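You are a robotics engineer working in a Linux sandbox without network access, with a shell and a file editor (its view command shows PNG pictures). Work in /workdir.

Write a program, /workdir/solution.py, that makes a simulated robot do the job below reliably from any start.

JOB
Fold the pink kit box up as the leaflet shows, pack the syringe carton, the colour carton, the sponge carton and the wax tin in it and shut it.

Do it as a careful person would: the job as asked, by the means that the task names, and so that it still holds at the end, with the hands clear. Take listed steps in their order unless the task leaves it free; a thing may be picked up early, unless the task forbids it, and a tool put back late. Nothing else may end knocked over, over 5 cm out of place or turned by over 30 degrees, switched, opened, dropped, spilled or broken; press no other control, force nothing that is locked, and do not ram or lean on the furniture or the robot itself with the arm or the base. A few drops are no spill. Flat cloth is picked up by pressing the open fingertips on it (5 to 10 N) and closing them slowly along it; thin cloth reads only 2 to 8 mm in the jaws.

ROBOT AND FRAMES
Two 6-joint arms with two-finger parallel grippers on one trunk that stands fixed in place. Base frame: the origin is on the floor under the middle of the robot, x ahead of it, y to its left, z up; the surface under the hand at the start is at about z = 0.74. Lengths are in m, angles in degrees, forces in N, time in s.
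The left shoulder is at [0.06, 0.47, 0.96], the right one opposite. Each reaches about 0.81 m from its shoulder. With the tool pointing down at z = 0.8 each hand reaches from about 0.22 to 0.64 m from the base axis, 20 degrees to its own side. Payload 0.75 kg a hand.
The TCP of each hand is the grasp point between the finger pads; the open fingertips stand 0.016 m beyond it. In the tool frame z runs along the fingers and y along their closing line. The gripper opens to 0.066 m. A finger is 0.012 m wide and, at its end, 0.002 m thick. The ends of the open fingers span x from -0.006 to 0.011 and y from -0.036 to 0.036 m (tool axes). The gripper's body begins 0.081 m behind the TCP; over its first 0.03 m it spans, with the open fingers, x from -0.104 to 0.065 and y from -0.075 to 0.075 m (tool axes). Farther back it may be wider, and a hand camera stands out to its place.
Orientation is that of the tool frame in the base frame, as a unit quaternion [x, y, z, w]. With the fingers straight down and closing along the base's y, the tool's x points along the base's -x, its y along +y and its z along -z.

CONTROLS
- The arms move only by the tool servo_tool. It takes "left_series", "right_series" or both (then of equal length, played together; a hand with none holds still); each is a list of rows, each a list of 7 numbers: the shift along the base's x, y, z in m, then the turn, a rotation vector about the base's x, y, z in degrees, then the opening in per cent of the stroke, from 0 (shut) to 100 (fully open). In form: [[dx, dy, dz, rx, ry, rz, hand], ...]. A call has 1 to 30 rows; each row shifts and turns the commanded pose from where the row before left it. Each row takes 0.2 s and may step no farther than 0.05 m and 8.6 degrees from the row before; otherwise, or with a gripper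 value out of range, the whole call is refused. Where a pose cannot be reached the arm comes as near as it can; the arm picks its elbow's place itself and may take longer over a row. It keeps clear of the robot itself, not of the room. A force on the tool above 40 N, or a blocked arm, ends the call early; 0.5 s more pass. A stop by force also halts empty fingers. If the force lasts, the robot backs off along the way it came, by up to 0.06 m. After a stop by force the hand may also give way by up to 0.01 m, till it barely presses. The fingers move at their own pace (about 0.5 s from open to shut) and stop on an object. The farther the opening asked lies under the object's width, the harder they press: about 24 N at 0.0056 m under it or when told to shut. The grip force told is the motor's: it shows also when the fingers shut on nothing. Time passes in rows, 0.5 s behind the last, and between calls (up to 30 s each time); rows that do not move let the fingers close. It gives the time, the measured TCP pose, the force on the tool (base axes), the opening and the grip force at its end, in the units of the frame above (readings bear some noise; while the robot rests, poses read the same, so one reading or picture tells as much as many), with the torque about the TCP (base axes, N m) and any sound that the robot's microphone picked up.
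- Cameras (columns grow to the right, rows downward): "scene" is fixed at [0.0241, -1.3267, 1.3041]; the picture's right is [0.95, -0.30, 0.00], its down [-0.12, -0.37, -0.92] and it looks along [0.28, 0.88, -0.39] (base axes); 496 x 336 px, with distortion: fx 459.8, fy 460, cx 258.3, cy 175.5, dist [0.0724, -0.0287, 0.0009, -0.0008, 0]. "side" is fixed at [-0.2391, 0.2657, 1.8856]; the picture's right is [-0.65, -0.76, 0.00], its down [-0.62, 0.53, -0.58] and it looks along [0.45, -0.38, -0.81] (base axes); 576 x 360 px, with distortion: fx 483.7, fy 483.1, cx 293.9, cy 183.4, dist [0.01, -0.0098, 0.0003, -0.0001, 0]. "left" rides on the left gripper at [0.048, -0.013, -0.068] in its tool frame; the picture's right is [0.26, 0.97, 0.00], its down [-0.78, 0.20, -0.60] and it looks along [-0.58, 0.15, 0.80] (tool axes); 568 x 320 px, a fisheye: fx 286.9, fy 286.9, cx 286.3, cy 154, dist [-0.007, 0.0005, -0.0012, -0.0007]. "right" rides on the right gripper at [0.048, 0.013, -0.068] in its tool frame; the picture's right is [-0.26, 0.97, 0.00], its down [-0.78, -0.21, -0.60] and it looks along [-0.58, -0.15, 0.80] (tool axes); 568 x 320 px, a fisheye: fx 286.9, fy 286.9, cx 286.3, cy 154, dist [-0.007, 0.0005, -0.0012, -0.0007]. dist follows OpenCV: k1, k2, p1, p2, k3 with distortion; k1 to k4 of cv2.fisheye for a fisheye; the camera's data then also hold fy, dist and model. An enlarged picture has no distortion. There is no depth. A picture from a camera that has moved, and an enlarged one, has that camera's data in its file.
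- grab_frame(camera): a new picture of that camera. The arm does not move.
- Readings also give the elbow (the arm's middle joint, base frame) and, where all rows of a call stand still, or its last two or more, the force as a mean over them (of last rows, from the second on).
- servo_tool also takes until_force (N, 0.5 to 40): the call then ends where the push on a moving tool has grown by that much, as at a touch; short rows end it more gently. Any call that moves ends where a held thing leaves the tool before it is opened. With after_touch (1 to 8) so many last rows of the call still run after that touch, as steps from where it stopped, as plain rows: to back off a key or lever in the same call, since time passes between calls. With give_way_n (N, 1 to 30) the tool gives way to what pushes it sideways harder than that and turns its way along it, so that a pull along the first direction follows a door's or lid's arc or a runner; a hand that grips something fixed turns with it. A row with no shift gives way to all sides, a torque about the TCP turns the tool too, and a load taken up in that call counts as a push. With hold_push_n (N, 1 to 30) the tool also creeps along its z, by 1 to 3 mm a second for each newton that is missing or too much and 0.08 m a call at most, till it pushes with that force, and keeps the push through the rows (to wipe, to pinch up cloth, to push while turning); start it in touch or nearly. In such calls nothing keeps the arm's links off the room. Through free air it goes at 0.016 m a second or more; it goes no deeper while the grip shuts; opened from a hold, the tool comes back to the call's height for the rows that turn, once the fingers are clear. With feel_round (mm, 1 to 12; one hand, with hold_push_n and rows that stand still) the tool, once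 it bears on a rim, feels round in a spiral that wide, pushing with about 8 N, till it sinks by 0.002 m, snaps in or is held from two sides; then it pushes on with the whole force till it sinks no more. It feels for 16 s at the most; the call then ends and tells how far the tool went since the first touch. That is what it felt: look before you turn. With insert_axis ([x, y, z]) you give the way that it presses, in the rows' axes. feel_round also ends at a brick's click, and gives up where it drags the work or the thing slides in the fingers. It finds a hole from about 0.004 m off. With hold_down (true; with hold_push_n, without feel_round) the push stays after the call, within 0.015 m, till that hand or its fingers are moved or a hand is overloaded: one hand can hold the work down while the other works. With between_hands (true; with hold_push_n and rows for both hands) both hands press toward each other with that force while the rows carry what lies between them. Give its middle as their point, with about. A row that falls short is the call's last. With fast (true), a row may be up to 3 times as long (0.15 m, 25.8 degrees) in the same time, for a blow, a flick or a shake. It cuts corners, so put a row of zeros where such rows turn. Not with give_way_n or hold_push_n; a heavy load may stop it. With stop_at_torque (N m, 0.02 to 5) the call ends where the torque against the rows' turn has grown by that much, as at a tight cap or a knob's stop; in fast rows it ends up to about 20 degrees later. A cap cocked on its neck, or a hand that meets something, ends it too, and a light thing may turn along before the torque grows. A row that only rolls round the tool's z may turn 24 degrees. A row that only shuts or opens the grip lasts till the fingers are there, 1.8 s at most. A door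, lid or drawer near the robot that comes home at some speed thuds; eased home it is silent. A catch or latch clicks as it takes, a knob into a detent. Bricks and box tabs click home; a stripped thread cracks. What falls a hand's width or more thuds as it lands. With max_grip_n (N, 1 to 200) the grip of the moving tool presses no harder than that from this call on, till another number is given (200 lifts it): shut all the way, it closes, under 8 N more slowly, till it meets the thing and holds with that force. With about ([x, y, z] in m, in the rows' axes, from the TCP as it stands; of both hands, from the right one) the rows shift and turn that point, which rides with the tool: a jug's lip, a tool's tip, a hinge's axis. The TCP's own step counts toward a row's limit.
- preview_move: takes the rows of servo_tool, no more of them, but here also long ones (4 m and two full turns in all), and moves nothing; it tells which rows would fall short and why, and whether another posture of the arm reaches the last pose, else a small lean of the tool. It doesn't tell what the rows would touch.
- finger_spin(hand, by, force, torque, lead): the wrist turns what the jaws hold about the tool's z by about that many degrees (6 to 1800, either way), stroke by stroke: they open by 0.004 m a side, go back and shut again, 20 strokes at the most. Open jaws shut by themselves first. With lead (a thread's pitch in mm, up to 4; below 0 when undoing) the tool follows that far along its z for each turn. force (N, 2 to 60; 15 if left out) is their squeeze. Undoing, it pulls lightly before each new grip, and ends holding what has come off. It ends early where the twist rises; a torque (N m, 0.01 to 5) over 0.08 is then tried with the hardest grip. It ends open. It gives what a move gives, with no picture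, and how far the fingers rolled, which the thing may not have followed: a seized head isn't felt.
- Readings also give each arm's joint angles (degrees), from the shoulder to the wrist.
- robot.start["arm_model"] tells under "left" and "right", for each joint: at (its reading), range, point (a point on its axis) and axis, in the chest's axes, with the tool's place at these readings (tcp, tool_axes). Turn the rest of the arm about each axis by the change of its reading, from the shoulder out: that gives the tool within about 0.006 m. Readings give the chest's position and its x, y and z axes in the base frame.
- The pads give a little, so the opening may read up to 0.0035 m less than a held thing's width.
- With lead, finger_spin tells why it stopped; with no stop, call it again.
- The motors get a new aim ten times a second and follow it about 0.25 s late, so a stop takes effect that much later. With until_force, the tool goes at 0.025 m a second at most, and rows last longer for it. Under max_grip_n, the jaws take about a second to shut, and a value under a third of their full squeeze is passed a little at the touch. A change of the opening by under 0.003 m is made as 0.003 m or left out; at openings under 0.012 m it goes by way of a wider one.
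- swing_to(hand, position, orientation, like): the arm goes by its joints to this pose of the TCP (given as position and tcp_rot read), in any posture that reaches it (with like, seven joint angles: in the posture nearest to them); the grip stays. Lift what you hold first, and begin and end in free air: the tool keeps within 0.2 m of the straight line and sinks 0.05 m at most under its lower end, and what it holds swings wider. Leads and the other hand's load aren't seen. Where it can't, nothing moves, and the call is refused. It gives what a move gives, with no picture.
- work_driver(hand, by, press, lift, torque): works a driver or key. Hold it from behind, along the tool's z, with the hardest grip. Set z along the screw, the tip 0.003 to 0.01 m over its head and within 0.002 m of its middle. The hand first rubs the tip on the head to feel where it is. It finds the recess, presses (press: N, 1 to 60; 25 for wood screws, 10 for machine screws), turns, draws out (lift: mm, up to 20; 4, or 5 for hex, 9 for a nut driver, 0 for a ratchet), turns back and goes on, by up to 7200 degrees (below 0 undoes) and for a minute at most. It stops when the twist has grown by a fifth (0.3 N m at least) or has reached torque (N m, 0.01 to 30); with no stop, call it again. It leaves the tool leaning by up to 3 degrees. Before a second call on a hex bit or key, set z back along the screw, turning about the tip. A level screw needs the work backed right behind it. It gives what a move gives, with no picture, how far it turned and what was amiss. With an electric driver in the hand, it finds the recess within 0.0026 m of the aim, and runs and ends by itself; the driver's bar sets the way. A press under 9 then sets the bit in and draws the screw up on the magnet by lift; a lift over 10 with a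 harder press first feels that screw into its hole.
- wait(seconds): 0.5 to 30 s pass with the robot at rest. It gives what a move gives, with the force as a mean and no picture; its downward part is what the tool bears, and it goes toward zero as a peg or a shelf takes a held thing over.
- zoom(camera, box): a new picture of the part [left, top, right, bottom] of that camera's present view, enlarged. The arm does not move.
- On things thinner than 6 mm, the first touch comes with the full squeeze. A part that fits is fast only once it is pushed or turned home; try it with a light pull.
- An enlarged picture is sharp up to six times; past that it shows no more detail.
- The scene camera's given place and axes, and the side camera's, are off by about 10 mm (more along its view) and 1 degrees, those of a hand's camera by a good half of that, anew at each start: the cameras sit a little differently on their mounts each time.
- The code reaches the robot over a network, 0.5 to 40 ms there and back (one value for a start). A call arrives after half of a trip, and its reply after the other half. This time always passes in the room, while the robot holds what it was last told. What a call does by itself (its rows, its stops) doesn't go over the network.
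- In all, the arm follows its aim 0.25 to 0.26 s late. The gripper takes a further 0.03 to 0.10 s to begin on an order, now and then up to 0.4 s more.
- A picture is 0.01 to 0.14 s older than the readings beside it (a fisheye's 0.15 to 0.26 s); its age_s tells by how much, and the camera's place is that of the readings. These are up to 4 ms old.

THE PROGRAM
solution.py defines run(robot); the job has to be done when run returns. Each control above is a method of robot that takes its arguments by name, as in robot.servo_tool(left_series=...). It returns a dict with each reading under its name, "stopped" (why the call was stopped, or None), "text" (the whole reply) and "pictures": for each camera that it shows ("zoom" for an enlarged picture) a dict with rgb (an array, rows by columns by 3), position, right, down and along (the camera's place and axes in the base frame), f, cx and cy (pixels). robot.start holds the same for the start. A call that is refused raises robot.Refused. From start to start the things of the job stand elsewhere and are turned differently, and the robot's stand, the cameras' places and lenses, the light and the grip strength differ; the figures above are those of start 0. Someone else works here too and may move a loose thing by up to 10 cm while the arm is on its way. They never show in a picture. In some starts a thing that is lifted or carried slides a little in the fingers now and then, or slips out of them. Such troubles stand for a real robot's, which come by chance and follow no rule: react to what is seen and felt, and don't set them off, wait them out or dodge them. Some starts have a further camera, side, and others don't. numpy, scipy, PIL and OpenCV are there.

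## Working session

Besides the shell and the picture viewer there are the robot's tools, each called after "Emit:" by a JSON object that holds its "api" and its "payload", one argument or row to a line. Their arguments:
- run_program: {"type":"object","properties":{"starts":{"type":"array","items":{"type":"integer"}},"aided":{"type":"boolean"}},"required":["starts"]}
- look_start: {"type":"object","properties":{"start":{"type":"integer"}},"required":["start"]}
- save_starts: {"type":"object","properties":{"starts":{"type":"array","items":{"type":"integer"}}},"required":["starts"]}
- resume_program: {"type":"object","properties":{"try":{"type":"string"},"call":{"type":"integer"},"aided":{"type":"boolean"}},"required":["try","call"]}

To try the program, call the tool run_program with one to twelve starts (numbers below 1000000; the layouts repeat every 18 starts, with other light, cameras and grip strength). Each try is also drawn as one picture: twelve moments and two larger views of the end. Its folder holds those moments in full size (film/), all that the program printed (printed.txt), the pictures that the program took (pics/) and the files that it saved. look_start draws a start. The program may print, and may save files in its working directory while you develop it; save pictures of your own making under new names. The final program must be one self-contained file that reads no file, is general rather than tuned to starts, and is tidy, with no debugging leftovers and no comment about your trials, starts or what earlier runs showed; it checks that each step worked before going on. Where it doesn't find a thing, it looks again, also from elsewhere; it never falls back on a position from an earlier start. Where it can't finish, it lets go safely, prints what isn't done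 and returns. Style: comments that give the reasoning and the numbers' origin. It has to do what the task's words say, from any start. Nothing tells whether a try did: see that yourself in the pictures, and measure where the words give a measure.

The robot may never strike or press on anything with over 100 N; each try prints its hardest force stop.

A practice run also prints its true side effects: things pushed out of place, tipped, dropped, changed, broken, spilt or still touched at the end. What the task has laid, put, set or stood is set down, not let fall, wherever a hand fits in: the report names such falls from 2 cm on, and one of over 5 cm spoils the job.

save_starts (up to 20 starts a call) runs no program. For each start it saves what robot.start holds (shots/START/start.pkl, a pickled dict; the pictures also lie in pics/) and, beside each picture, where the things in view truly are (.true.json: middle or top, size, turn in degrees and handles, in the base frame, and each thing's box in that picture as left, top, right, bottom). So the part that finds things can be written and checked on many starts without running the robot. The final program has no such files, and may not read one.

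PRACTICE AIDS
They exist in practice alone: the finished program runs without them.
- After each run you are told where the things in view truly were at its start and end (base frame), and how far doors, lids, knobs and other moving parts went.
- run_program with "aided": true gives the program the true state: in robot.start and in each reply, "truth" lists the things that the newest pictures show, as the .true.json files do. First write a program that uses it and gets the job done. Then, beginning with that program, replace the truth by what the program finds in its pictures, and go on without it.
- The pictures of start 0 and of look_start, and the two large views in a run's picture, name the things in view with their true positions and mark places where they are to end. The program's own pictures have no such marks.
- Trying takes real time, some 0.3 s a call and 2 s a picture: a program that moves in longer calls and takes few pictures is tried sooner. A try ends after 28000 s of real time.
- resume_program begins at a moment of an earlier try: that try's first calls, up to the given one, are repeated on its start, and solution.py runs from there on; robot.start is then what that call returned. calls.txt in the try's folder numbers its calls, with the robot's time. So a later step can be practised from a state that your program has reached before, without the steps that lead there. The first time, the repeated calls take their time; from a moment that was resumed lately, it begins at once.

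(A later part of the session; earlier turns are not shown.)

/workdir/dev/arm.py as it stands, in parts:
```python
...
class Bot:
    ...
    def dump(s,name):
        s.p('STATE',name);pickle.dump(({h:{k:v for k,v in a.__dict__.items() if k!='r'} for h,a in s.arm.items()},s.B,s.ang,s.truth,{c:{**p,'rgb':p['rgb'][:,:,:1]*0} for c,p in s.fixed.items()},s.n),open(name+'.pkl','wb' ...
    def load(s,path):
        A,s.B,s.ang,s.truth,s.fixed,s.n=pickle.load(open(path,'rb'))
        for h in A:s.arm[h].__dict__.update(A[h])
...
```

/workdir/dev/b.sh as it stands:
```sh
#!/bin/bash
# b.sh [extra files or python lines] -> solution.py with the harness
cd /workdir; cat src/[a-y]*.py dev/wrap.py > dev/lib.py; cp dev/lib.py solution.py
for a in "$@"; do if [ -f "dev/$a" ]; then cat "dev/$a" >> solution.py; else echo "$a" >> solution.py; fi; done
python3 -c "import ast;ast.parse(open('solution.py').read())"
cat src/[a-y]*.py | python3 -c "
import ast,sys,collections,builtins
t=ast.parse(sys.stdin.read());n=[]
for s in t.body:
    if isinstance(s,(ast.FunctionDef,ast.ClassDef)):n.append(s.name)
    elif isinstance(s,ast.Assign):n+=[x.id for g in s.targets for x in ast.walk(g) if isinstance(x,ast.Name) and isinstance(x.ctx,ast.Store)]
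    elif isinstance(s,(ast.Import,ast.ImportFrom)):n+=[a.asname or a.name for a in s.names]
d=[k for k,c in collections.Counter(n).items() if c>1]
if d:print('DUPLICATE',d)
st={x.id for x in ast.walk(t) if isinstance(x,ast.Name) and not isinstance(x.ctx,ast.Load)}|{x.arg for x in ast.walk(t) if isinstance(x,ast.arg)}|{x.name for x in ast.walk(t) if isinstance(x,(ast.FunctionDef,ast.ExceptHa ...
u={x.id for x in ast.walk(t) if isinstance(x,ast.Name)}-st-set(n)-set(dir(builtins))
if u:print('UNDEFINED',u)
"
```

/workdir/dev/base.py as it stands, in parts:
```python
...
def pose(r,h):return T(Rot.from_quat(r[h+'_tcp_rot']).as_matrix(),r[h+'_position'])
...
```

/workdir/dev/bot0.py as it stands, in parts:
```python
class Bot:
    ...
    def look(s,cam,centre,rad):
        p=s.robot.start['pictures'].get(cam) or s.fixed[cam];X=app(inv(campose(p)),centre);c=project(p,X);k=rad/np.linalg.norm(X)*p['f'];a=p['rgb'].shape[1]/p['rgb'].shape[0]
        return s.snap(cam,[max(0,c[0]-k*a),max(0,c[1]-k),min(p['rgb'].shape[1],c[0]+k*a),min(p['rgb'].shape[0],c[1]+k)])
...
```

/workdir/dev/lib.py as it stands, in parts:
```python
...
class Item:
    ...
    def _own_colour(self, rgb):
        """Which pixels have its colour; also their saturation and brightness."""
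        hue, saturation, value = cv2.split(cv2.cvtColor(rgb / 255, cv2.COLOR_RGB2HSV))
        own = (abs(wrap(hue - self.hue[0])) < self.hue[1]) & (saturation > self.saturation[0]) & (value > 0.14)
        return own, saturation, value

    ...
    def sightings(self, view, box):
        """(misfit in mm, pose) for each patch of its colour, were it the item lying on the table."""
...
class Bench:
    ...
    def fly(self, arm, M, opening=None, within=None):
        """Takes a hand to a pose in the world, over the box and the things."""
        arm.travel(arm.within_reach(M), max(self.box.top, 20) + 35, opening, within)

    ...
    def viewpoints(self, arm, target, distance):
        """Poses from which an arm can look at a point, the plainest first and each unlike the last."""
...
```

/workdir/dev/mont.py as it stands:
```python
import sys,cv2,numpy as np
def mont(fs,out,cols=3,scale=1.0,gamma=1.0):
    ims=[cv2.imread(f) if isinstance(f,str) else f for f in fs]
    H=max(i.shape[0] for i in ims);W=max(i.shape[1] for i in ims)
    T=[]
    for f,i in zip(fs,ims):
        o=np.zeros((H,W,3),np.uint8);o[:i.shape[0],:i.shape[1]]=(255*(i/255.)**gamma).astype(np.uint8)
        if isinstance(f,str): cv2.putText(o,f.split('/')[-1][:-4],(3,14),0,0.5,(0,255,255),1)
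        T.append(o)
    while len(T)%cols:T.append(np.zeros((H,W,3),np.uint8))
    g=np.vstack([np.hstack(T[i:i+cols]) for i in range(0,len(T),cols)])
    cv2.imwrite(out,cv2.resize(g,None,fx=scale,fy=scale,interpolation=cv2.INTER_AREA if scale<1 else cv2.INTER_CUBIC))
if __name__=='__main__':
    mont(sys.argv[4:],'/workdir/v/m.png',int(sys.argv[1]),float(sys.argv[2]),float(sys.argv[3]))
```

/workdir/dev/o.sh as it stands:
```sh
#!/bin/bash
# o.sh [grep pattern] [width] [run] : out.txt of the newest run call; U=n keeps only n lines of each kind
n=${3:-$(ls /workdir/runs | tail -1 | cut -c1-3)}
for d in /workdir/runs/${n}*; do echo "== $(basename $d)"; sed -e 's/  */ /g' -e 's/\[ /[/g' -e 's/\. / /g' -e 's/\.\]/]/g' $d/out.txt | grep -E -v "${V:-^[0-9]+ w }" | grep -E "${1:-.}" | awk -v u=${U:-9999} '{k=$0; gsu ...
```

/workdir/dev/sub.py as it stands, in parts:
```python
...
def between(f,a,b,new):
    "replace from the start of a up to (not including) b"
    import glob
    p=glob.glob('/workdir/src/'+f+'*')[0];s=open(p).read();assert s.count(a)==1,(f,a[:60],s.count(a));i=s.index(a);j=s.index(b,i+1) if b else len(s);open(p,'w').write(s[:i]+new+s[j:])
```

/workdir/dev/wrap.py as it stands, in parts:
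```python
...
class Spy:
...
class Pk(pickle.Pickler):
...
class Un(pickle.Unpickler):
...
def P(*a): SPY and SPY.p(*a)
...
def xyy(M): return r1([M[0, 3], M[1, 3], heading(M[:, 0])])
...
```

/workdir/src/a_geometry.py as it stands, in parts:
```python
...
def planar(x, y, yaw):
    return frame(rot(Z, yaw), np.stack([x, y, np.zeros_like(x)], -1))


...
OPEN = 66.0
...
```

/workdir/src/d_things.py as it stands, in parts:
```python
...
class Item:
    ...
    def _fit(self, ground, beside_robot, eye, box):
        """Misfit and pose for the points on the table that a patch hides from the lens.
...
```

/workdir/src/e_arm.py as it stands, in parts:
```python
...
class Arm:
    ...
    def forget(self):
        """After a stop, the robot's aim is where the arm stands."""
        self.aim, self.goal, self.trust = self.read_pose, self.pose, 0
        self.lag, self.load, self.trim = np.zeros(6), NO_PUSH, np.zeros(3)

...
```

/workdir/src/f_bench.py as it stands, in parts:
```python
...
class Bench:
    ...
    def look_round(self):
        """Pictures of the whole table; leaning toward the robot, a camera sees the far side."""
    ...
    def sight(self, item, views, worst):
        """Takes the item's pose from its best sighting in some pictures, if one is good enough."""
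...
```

View /workdir/runs/089_start65/film.png

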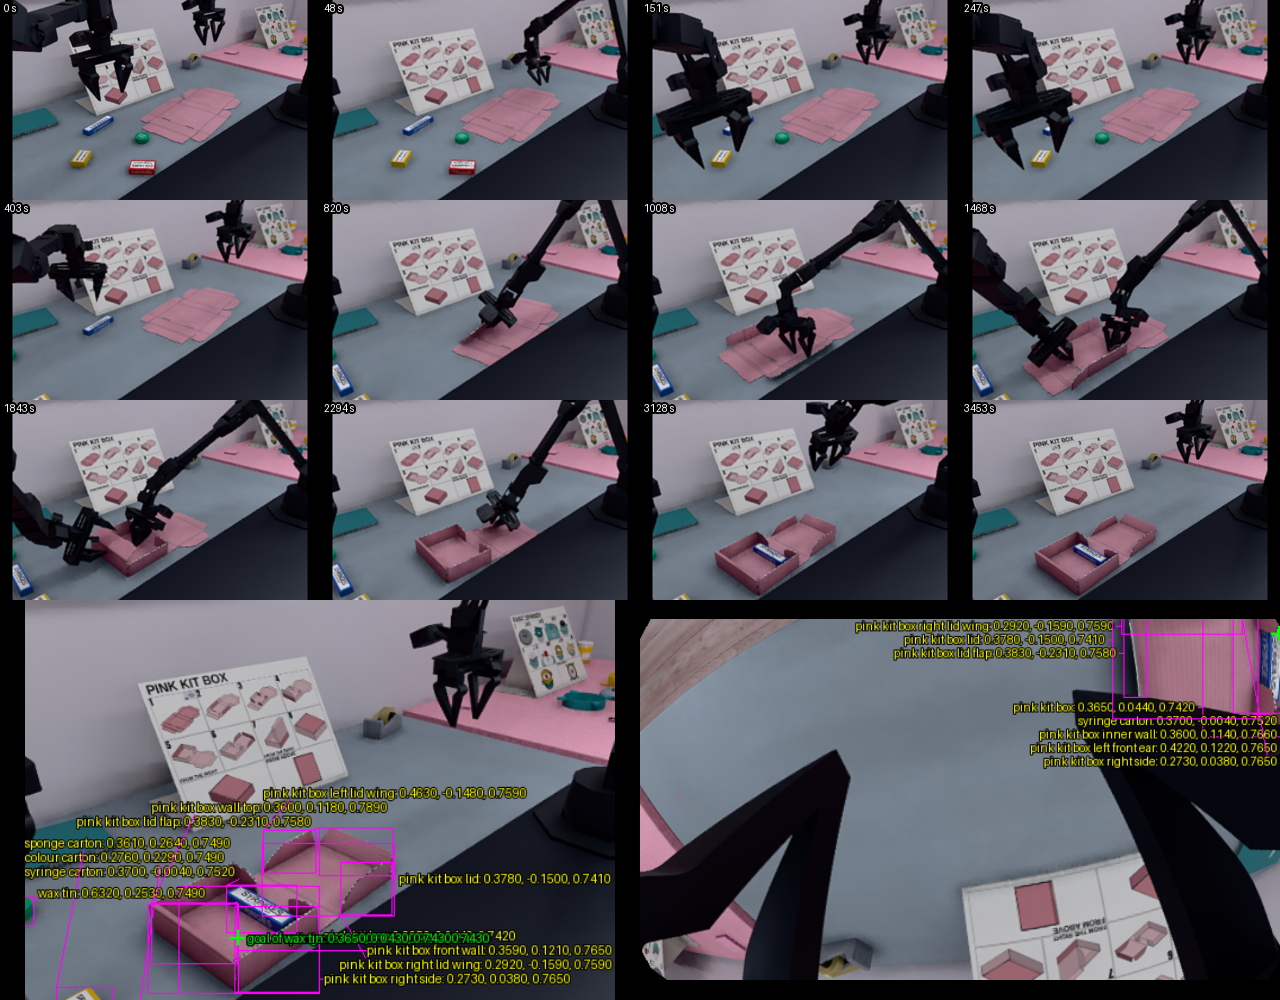

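```bash
cd /workdir; ls dev; cat dev/tl.py; du -sh runs; df -h . | tail -1; sed -n 66,80p runs/089_start65/calls.txt; cat src/c_vision.py | sed -n 1,110p
```

```text
arm.py
b.sh
base.py
bot0.py
bot1.py
comp.py
e1.py
e10.py
e11.py
e12.py
e13.py
e14.py
e15.py
e16.py
e17.py
e18.py
e19.py
e2.py
e20.py
e21.py
e22.py
e23.py
e24.py
e25.py
e26.py
e27.py
e28.py
e29.py
e3.py
e30.py
e31.py
e32.py
e33.py
e34.py
e35.py
e36.py
e37.py
e38.py
e39.py
e4.py
e40.py
e5.py
e6.py
e7.py
e8.py
e9.py
ear.py
fork.py
front.py
geo0.py
lib.py
lid.py
mc.sh
mk.sh
mont.py
o.sh
plot.py
show.py
sub.py
t1.py
t10.py
t2.py
t3.py
t4.py
t5.py
t6.py
t7.py
t8.py
t9.py
t_a.py
t_b.py
t_c.py
t_d.py
t_e.py
t_f.py
t_g.py
t_h.py
t_i.py
t_j.py
t_k.py
t_l.py
t_m.py
t_mc.py
t_mp.py
t_n.py
t_o.py
t_p.py
t_q.py
t_r.py
t_s.py
t_x.py
tl.py
truepose.npy
vis.py
wrap.py
x1.py
x2.py
x_flat.py
x_keep.py
x_pre.py
from lib import *
from mont import mont
import glob
def load(p):return Un(open(glob.glob('/workdir/runs/'+p)[0],'rb')).load()
5.6G	runs
/dev/vda        252G  7.1G   75G   9% /
66 133.0 s servo_tool
67 134.5 s servo_tool
68 135.8 s servo_tool
69 138.0 s servo_tool
70 142.1 s servo_tool
71 142.1 s grab_frame
72 146.3 s servo_tool
73 146.3 s grab_frame
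74 150.5 s servo_tool
75 150.5 s grab_frame
76 154.7 s servo_tool
77 154.7 s grab_frame
78 158.9 s servo_tool
79 161.2 s servo_tool
80 161.2 s grab_frame
# ---------------------------------------------------------------------------------------- pictures

class View:
    """A picture of a hand's fisheye camera, with the arm's readings at that moment."""

    def __init__(self, picture, arm):
        self.arm, self.q, self.width = arm, arm.q, arm.width
        self.rgb = picture['rgb']
        self.f = np.array([picture['f'], picture.get('fy', picture['f'])])
        self.centre = np.array([picture['cx'], picture['cy']])
        self.lens = np.r_[picture['dist'][3::-1], 1]
        self.size = np.array(self.rgb.shape[1::-1])

    @cached_property
    def smooth(self):
        """The picture without its grain, and brightened if it is darker than the usual."""
        smooth = cv2.GaussianBlur(self.rgb.astype(np.float32), (0, 0), 0.8)
        return smooth * np.float32(np.clip(175 / np.percentile(smooth.max(2), 88), 1, 2))

    @cached_property
    def pink(self):
        """Red minus green is high on the card, lit or shaded, and about 0 on all else near it."""
        return self.smooth[..., 0] - self.smooth[..., 1]

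    @property
    def pose(self):
        """The camera in the world, by the arm's present calibration."""
        return forward(self.arm.side, self.q + self.arm.offset) @ self.arm.mount

    def project(self, P):
        """Pixels of points given in the camera's frame."""
        r = norm(P[..., :2], axis=-1) + 1e-9
        angle = np.minimum(np.arctan2(r, P[..., 2]), 1.5)
        return P[..., :2] * (angle * np.polyval(self.lens, angle ** 2) / r)[..., None] * self.f + self.centre

    def rays(self, pixels):
        """Directions of pixels in the world."""
        p = (pixels - self.centre) / self.f
        angle = r = norm(p, axis=-1, keepdims=True) + 1e-9
        for _ in range(5):
            angle = r / np.polyval(self.lens, angle ** 2)
        return np.concatenate([p / r * np.sin(angle), np.cos(angle)], -1) @ self.pose[:3, :3].T

    @cached_property
    def blind(self):
        """The hand's own fingers, by their shape, and whatever else is black and broad."""
        black = (self.smooth.max(2) < 50) & (np.ptp(self.smooth, axis=2) < 22)
        mask = cv2.morphologyEx(np.uint8(black), cv2.MORPH_OPEN, np.ones((7, 7)))
        to_camera = inv(self.arm.mount)
        for s in (-1, 1):
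            # Sections of a finger: height above its end, and its extent along the tool's x.
            sections = np.array([[(x, s * (self.width / 2 + y), 16 - h)
                                  for x in xs for y in (0, 2.1 + 0.44 * min(h, 58))]
                                 for h, *xs in ((0, 8.5, -1.35), (40, 17, -16), (52, 28, -20),
                                                (62, 30, -24), (80, 24, -26))])
            for a, b in zip(sections, sections[1:]):
                for k in (0, 0.25, 0.5, 0.75):
                    piece = self.project(apply(to_camera, np.r_[a + (b - a) * k, a + (b - a) * (k + 0.25)]))
                    cv2.fillConvexPoly(mask, cv2.convexHull(piece.astype(np.int32)), 1)
        mask = cv2.dilate(mask, np.ones((9, 9)))
        mask[:3] = mask[-3:] = mask[:, :3] = mask[:, -3:] = 1
        return mask > 0

    def hidden(self, pixels):
        i = np.clip(np.round(pixels), 0, self.size - 1).astype(int)
        return self.blind[i[..., 1], i[..., 0]]

    def colours_at(self, P):
        """The colours at points of the world (an array of rows), and where they are not seen."""
        pixels = self.project(apply(inv(self.pose), P)).astype(np.float32)
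        return cv2.remap(self.smooth, pixels, None, cv2.INTER_LINEAR), self.hidden(pixels)

    def edge_normals(self, C, P, along, across):
        """Pixels and normals of model edges, and how many pixels a shift of 1 mm moves them."""
        pixels = self.project(apply(C, P))
        J = np.stack([self.project(apply(C, P + 0.1 * e)) - pixels for e in (X, Y, Z)], -1) * 10
        normals = np.einsum('nij,nj->ni', J, along)[:, ::-1] * (1, -1)
        normals /= norm(normals, axis=1, keepdims=True) + 1e-9
        gain = np.einsum('ni,nij->nj', normals, J)
        sense = np.sign((gain * across).sum(1))[:, None]
        return pixels, normals * sense, gain * sense


def find_steps(channel, pixels, normals, reach):
    """Offset (px) and height of the best downward step of a channel along each normal."""
    span = np.ceil(np.max(reach, initial=1)) + 1.5
    k = np.arange(-span, span + 0.1, 0.5)
    at = pixels[:, None] + normals[:, None] * k[:, None]
    profile = map_coordinates(channel, [at[..., 1], at[..., 0]], order=1, mode='nearest')
    fall, k = profile[:, :-4] - profile[:, 4:], k[2:-2]
    near = k / np.reshape(reach, (-1, 1))
    j = (fall * np.exp(-0.5 * near ** 2) * (abs(near) <= 1))[:, 1:-1].argmax(1) + 1
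    a, b, c = (fall[np.arange(len(j)), j + d] for d in (-1, 0, 1))
    return k[j] + 0.25 * np.clip((a - c) / np.minimum(a - 2 * b + c, -1e-6), -2, 2), b


def robust_step(A, offsets, weights, x, sigma, scale):
    """Gauss-Newton step of x (prior 0 +- sigma) that explains the offsets, outliers apart."""
    step = np.zeros(len(x))
    for widen in (4, 2, 1, 1):
        w = weights / (1 + ((offsets - A @ step) / (scale * widen)) ** 2)
        information = A.T @ (A * w[:, None])
        step = np.linalg.solve(information + np.diag(sigma ** -2.0), A.T @ (w * offsets) - x / sigma ** 2)
    return step, information


def remount(mount, x):
    """The camera's pose on the hand if the hand seems moved by x (shifts, turns about the lens)."""
    lens = frame(p=mount[:3, 3])
    return lens @ inv(twist(x)) @ inv(lens) @ mount
```

```bash
cd /workdir/dev; cat > x_find.py <<'EOF'
def run(robot):
    global SPY
    np.set_printoptions(suppress=True); SPY = Spy(robot)
    job, SPY.n, SPY.truth, first = Un(open('/workdir/runs/089_start65/t150.pkl', 'rb')).load()
    job.rig.robot = SPY; job.rig.readings = robot.start
    for a in job.rig.arms: a.forget()
    it = job.items[1]; P('pose', xyy(it.pose)); it.pose = planar(272, 228, 90)
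    vs = []
    for _, M in zip(range(3), job.viewpoints(job.left, it.pose[:3, 3], 300)):
        job.fly(job.left, M, OPEN); v = job.left.look(); vs.append(v)
        P([(round(m, 1), xyy(Q)) for m, Q in it.sightings(v, job.box)])
    Pk(open('v.pkl', 'wb')).dump((vs, job.box, job.items))
EOF
./b.sh x_find.py; cat mont.py
```

```text
import sys,cv2,numpy as np
def mont(fs,out,cols=3,scale=1.0,gamma=1.0):
    ims=[cv2.imread(f) if isinstance(f,str) else f for f in fs]
    H=max(i.shape[0] for i in ims);W=max(i.shape[1] for i in ims)
    T=[]
    for f,i in zip(fs,ims):
        o=np.zeros((H,W,3),np.uint8);o[:i.shape[0],:i.shape[1]]=(255*(i/255.)**gamma).astype(np.uint8)
        if isinstance(f,str): cv2.putText(o,f.split('/')[-1][:-4],(3,14),0,0.5,(0,255,255),1)
        T.append(o)
    while len(T)%cols:T.append(np.zeros((H,W,3),np.uint8))
    g=np.vstack([np.hstack(T[i:i+cols]) for i in range(0,len(T),cols)])
    cv2.imwrite(out,cv2.resize(g,None,fx=scale,fy=scale,interpolation=cv2.INTER_AREA if scale<1 else cv2.INTER_CUBIC))
if __name__=='__main__':
    mont(sys.argv[4:],'/workdir/v/m.png',int(sys.argv[1]),float(sys.argv[2]),float(sys.argv[3]))
```

Emit:
{"api": "resume_program", "payload": {
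  "try": "089_start65",
  "call": 69,
  "aided": true
}}

```text
start 65: the program ran to its end; ended at 154 s after 7 calls; force stops 0; side effects: none; picture: runs/090_start65/film.png
truly, at the start (base frame, m): pink kit box middle [0.423, -0.326, 0.741], turned -170.0 degrees; syringe carton middle [0.595, -0.037, 0.749], turned 103.0 degrees; pink kit box inside top [0.423, -0.328, 0.743], turned -170.0 degrees; colour carton middle [0.301, 0.006, 0.749], turned 42.0 degrees; sponge carton middle [0.461, 0.106, 0.749], turned -52.0 degrees; wax tin middle [0.418, -0.091, 0.749], turned -168.0 degrees; pink kit box back wall middle [0.44, -0.425, 0.741], turned to -0.0 degrees (shut 90.0, open 0.0); pink kit box right back ear middle [0.327, -0.444, 0.741], turned to 0.0 degrees (shut 90.0, open 0.0); pink kit box lid middle [0.457, -0.518, 0.741], turned to 0.0 degrees (shut 90.0, open 0.0); pink kit box right side middle [0.309, -0.346, 0.741], turned to 0.0 degrees (shut 90.0, open 0.0); pink kit box right lid wing middle [0.354, -0.54, 0.741], turned to 0.0 degrees (shut 90.0, open 0.0); pink kit box left back ear middle [0.553, -0.404, 0.741], turned to 0.0 degrees (shut 90.0, open 0.0); pink kit box left side middle [0.536, -0.306, 0.741], turned to 0.0 degrees (shut 90.0, open 0.0); pink kit box left lid wing middle [0.561, -0.503, 0.741], turned to 0.0 degrees (shut 90.0, open 0.0); pink kit box front wall middle [0.405, -0.227, 0.741], turned to -0.0 degrees (shut 90.0, open 0.0); pink kit box inner wall middle [0.396, -0.175, 0.741], turned to 0.0 degrees (shut 90.0, open 0.0)
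truly, at the end (base frame, m): pink kit box middle [0.423, -0.326, 0.741], turned -170.0 degrees; syringe carton middle [0.595, -0.037, 0.749], turned 103.0 degrees; pink kit box inside top [0.423, -0.328, 0.743], turned -170.0 degrees; colour carton middle [0.276, 0.229, 0.749], turned 90.0 degrees; sponge carton middle [0.461, 0.106, 0.749], turned -52.0 degrees; wax tin middle [0.418, -0.091, 0.749], turned -168.0 degrees; pink kit box right back ear middle [0.327, -0.444, 0.741], turned to 0.0 degrees (shut 90.0, open 0.0); pink kit box right side middle [0.309, -0.346, 0.741], turned to 0.0 degrees (shut 90.0, open 0.0); pink kit box back wall middle [0.44, -0.425, 0.741], turned to -0.0 degrees (shut 90.0, open 0.0); pink kit box right lid wing middle [0.354, -0.54, 0.741], turned to 0.0 degrees (shut 90.0, open 0.0); pink kit box right front ear middle [0.292, -0.245, 0.741], turned to -0.0 degrees (shut 90.0, open 0.0); pink kit box lid middle [0.457, -0.518, 0.741], turned to 0.0 degrees (shut 90.0, open 0.0); pink kit box front wall middle [0.405, -0.227, 0.741], turned to -0.0 degrees (shut 90.0, open 0.0); pink kit box wall top middle [0.401, -0.201, 0.741], turned to -0.0 degrees (shut 90.0, open 0.0); pink kit box inner wall middle [0.396, -0.175, 0.741], turned to 0.0 degrees (shut 90.0, open 0.0); pink kit box left back ear middle [0.553, -0.404, 0.741], turned to 0.0 degrees (shut 90.0, open 0.0)
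truly, parts that move: pink kit box back wall turns from 90 (shut) to 0 (open) degrees: -0 at the start, -0 to -0 on the way, -0 at the end; pink kit box right back ear turns from 90 (shut) to 0 (open) degrees: 0 at the start, 0 to 0 on the way, 0 at the end; pink kit box lid turns from 90 (shut) to 0 (open) degrees: 0 at the start, 0 to 0 on the way, 0 at the end; pink kit box right side turns from 90 (shut) to 0 (open) degrees: 0 at the start, 0 to 0 on the way, 0 at the end; pink kit box right lid wing turns from 90 (shut) to 0 (open) degrees: 0 at the start, 0 to 0 on the way, 0 at the end; pink kit box left back ear turns from 90 (shut) to 0 (open) degrees: 0 at the start, 0 to 0 on the way, 0 at the end; pink kit box left side turns from 90 (shut) to 0 (open) degrees: 0 at the start, 0 to 0 on the way, 0 at the end; pink kit box left lid wing turns from 90 (shut) to 0 (open) degrees: 0 at the start, 0 to 0 on the way, 0 at the end
```

```bash
cd /workdir/dev; ./o.sh . 250; ls ../runs | tail -2
```

```text
== 090_start65
150 pose [273.3 228.1 90.8]
152 [(np.float64(18.1), array([307.4, 260.9, 54.1]))]
154 [(np.float64(5.7), array([277.5, 222.5, 75 ]))]
157 [(np.float64(1.0), array([273 , 227.4, 90.1])), (np.float64(7.0), array([405.2, 329.6, 15.2]))]
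089_start65
090_start65
```

```bash
cd /workdir/dev; mkdir -p ../v; cat > /tmp/a.py <<'EOF'
from tl import *
vs, box, items = load('090_start65/v.pkl'); it = items[1]
ims=[]
for v in vs:
    im=v.rgb[...,::-1].copy(); ims.append(im)
    own,s,val=it._own_colour(v.smooth*v.arm.balance)
    m=im.copy(); m[own]=(0,255,0); m[v.blind]//=3; ims.append(m)
    print(v.arm.balance)
mont(ims,'/workdir/v/m.png',2)
EOF
PYTHONPATH=. python3 /tmp/a.py
```

```text
Traceback (most recent call last):
  File "/tmp/a.py", line 1, in <module>
    from tl import *
  File "/workdir/dev/tl.py", line 1, in <module>
    from lib import *
  File "/workdir/dev/lib.py", line 16, in <module>
    import cv2
ModuleNotFoundError: No module named 'cv2'
```

View /workdir/v/m.png

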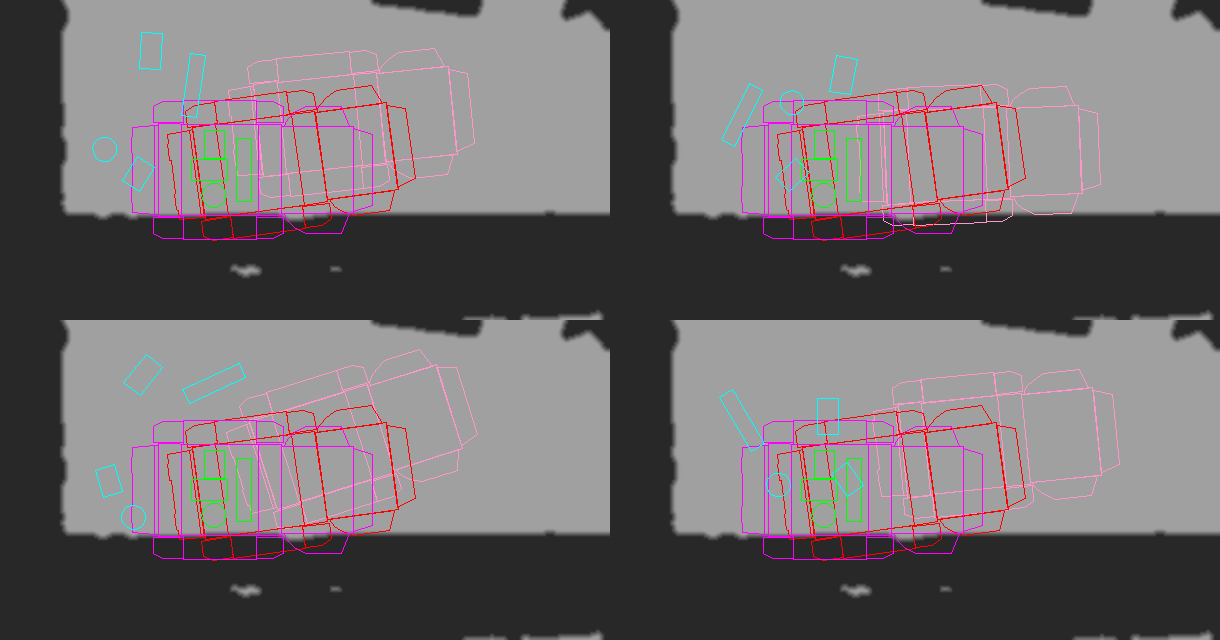

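```bash
cd /workdir/dev; PYTHONPATH=.:$PYTHONPATH python3 /tmp/a.py
```

```text
[1.0058653 0.9325627 0.9124454]
[1.0058653 0.9325627 0.9124454]
[1.0058653 0.9325627 0.9124454]
```

View /workdir/v/m.png

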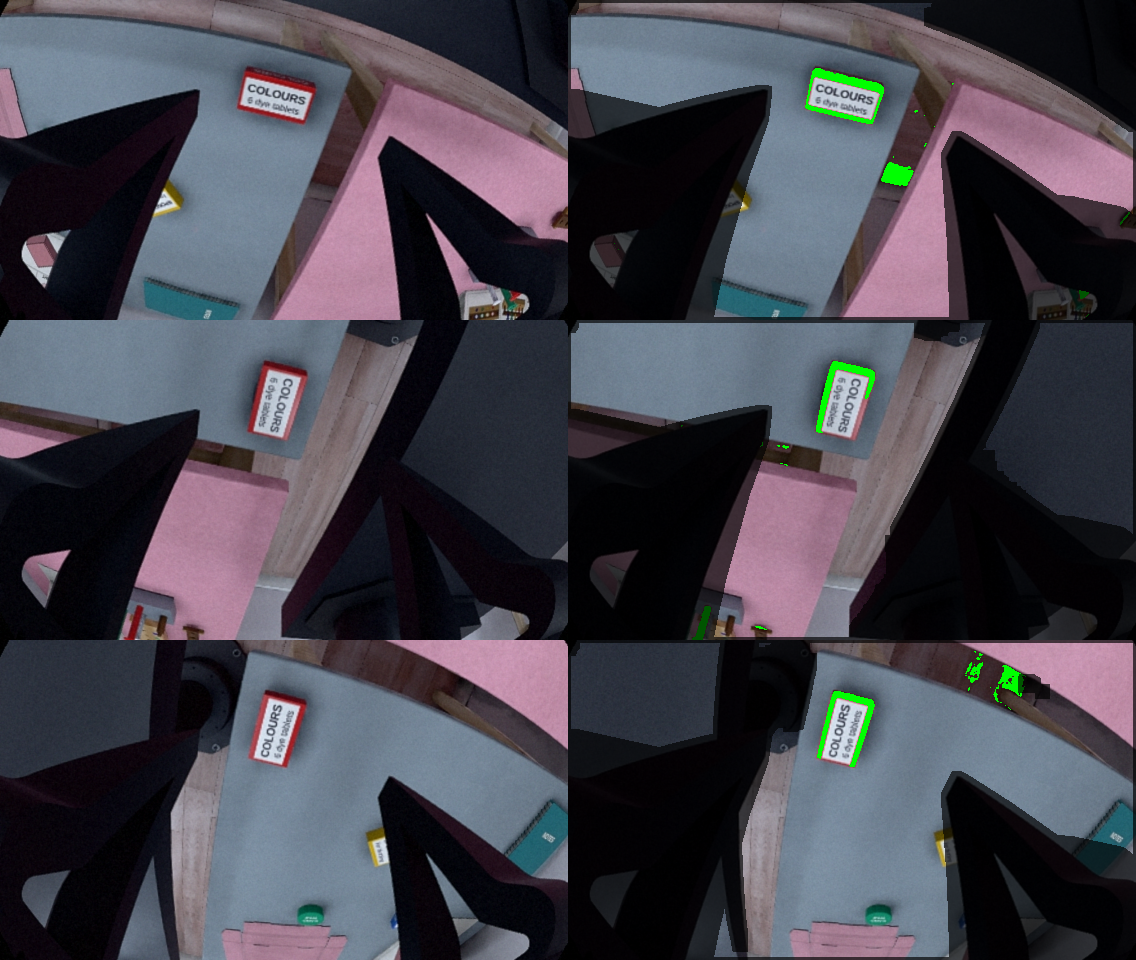

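```bash
cd /workdir/dev; cat > /tmp/e.py <<'EOF'
from sub import *
between('d_', "        area, found = sizes[specks[rows, columns], cv2.CC_STAT_AREA], []", "        return found", '''        speck, found = specks[rows, columns], []
        for k in np.flatnonzero(np.bincount(patches) > 60):
            # Other specks may be bits of its border, or shadows and floor of a like hue next to it.
            area = np.bincount(speck[patches == k])
            large = np.flatnonzero(area > 0.25 * area.max())
            choices = {tuple(np.flatnonzero(area)), tuple(large), *((one,) for one in large[area[large] > 60])}
            parts = [(patches == k) & np.isin(speck, choice) for choice in choices]
            found.append(min((self._fit(ground[part], beside_robot[part], eye, box) for part in parts),
                             key=lambda sighting: sighting[0]))
''')
between('f_', "                for _ in range(2):\n                    # A partial", "            self.sight(item, self.look_round(), 9)", '''                for _ in range(2):
                    # Glare, or a like colour behind it, spoils its outline from some sides only.
                    views = []
                    for _, M in zip(range(3 + 2 * attempt), self.viewpoints(looker, item.pose[:3, 3], 300)):
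                        self.fly(looker, M, OPEN)
                        views.append(looker.look())
                        if self.sight(item, views[-1:], 2.5 + attempt):
                            return
                    # A partial sighting only tells where to look next.
                    if not self.sight(item, views, 9):
                        break
''')
EOF
cat sub.py; PYTHONPATH=.:$PYTHONPATH python3 /tmp/e.py; ./b.sh; grep -n -A14 'speck, found' ../src/d_things.py; grep -n -A24 'def find' ../src/f_bench.py; ls -la ../runs/*/data.pkl | wc -l; ls ../runs/08[789]*/data.pkl
```

```text
def sub(f,a,b):
    import glob
    p=glob.glob('/workdir/src/'+f+'*')[0];s=open(p).read();assert s.count(a)==1,(f,a[:60],s.count(a));open(p,'w').write(s.replace(a,b))
def between(f,a,b,new):
    "replace from the start of a up to (not including) b"
    import glob
    p=glob.glob('/workdir/src/'+f+'*')[0];s=open(p).read();assert s.count(a)==1,(f,a[:60],s.count(a));i=s.index(a);j=s.index(b,i+1) if b else len(s);open(p,'w').write(s[:i]+new+s[j:])
84:        speck, found = specks[rows, columns], []
85-        for k in np.flatnonzero(np.bincount(patches) > 60):
86-            # Other specks may be bits of its border, or shadows and floor of a like hue next to it.
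87-            area = np.bincount(speck[patches == k])
88-            large = np.flatnonzero(area > 0.25 * area.max())
89-            choices = {tuple(np.flatnonzero(area)), tuple(large), *((one,) for one in large[area[large] > 60])}
90-            parts = [(patches == k) & np.isin(speck, choice) for choice in choices]
91-            found.append(min((self._fit(ground[part], beside_robot[part], eye, box) for part in parts),
92-                             key=lambda sighting: sighting[0]))
93-        return found
94-
95-    def _fit(self, ground, beside_robot, eye, box):
96-        """Misfit and pose for the points on the table that a patch hides from the lens.
97-
98-        They must reach as far in each direction as those that the item's bottom and top would hide,
144:    def find(self, item, arm=None):
145-        """Looks for an item where it was last seen, and failing that all over the table."""
146-        for attempt in range(3):
147-            if item.pose is not None:
148-                looker = arm or (self.left if item.pose[1, 3] > -100 else self.right)
149-                self.park(self.other(looker))
150-                for _ in range(2):
151-                    # Glare, or a like colour behind it, spoils its outline from some sides only.
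152-                    views = []
153-                    for _, M in zip(range(3 + 2 * attempt), self.viewpoints(looker, item.pose[:3, 3], 300)):
154-                        self.fly(looker, M, OPEN)
155-                        views.append(looker.look())
156-                        if self.sight(item, views[-1:], 2.5 + attempt):
157-                            return
158-                    # A partial sighting only tells where to look next.
159-                    if not self.sight(item, views, 9):
160-                        break
161-            self.sight(item, self.look_round(), 9)
162-        raise Trouble('the %s was not found' % item.name)
163-
164-
34ls: cannot access '../runs/08[789]*/data.pkl': No such file or directory
```

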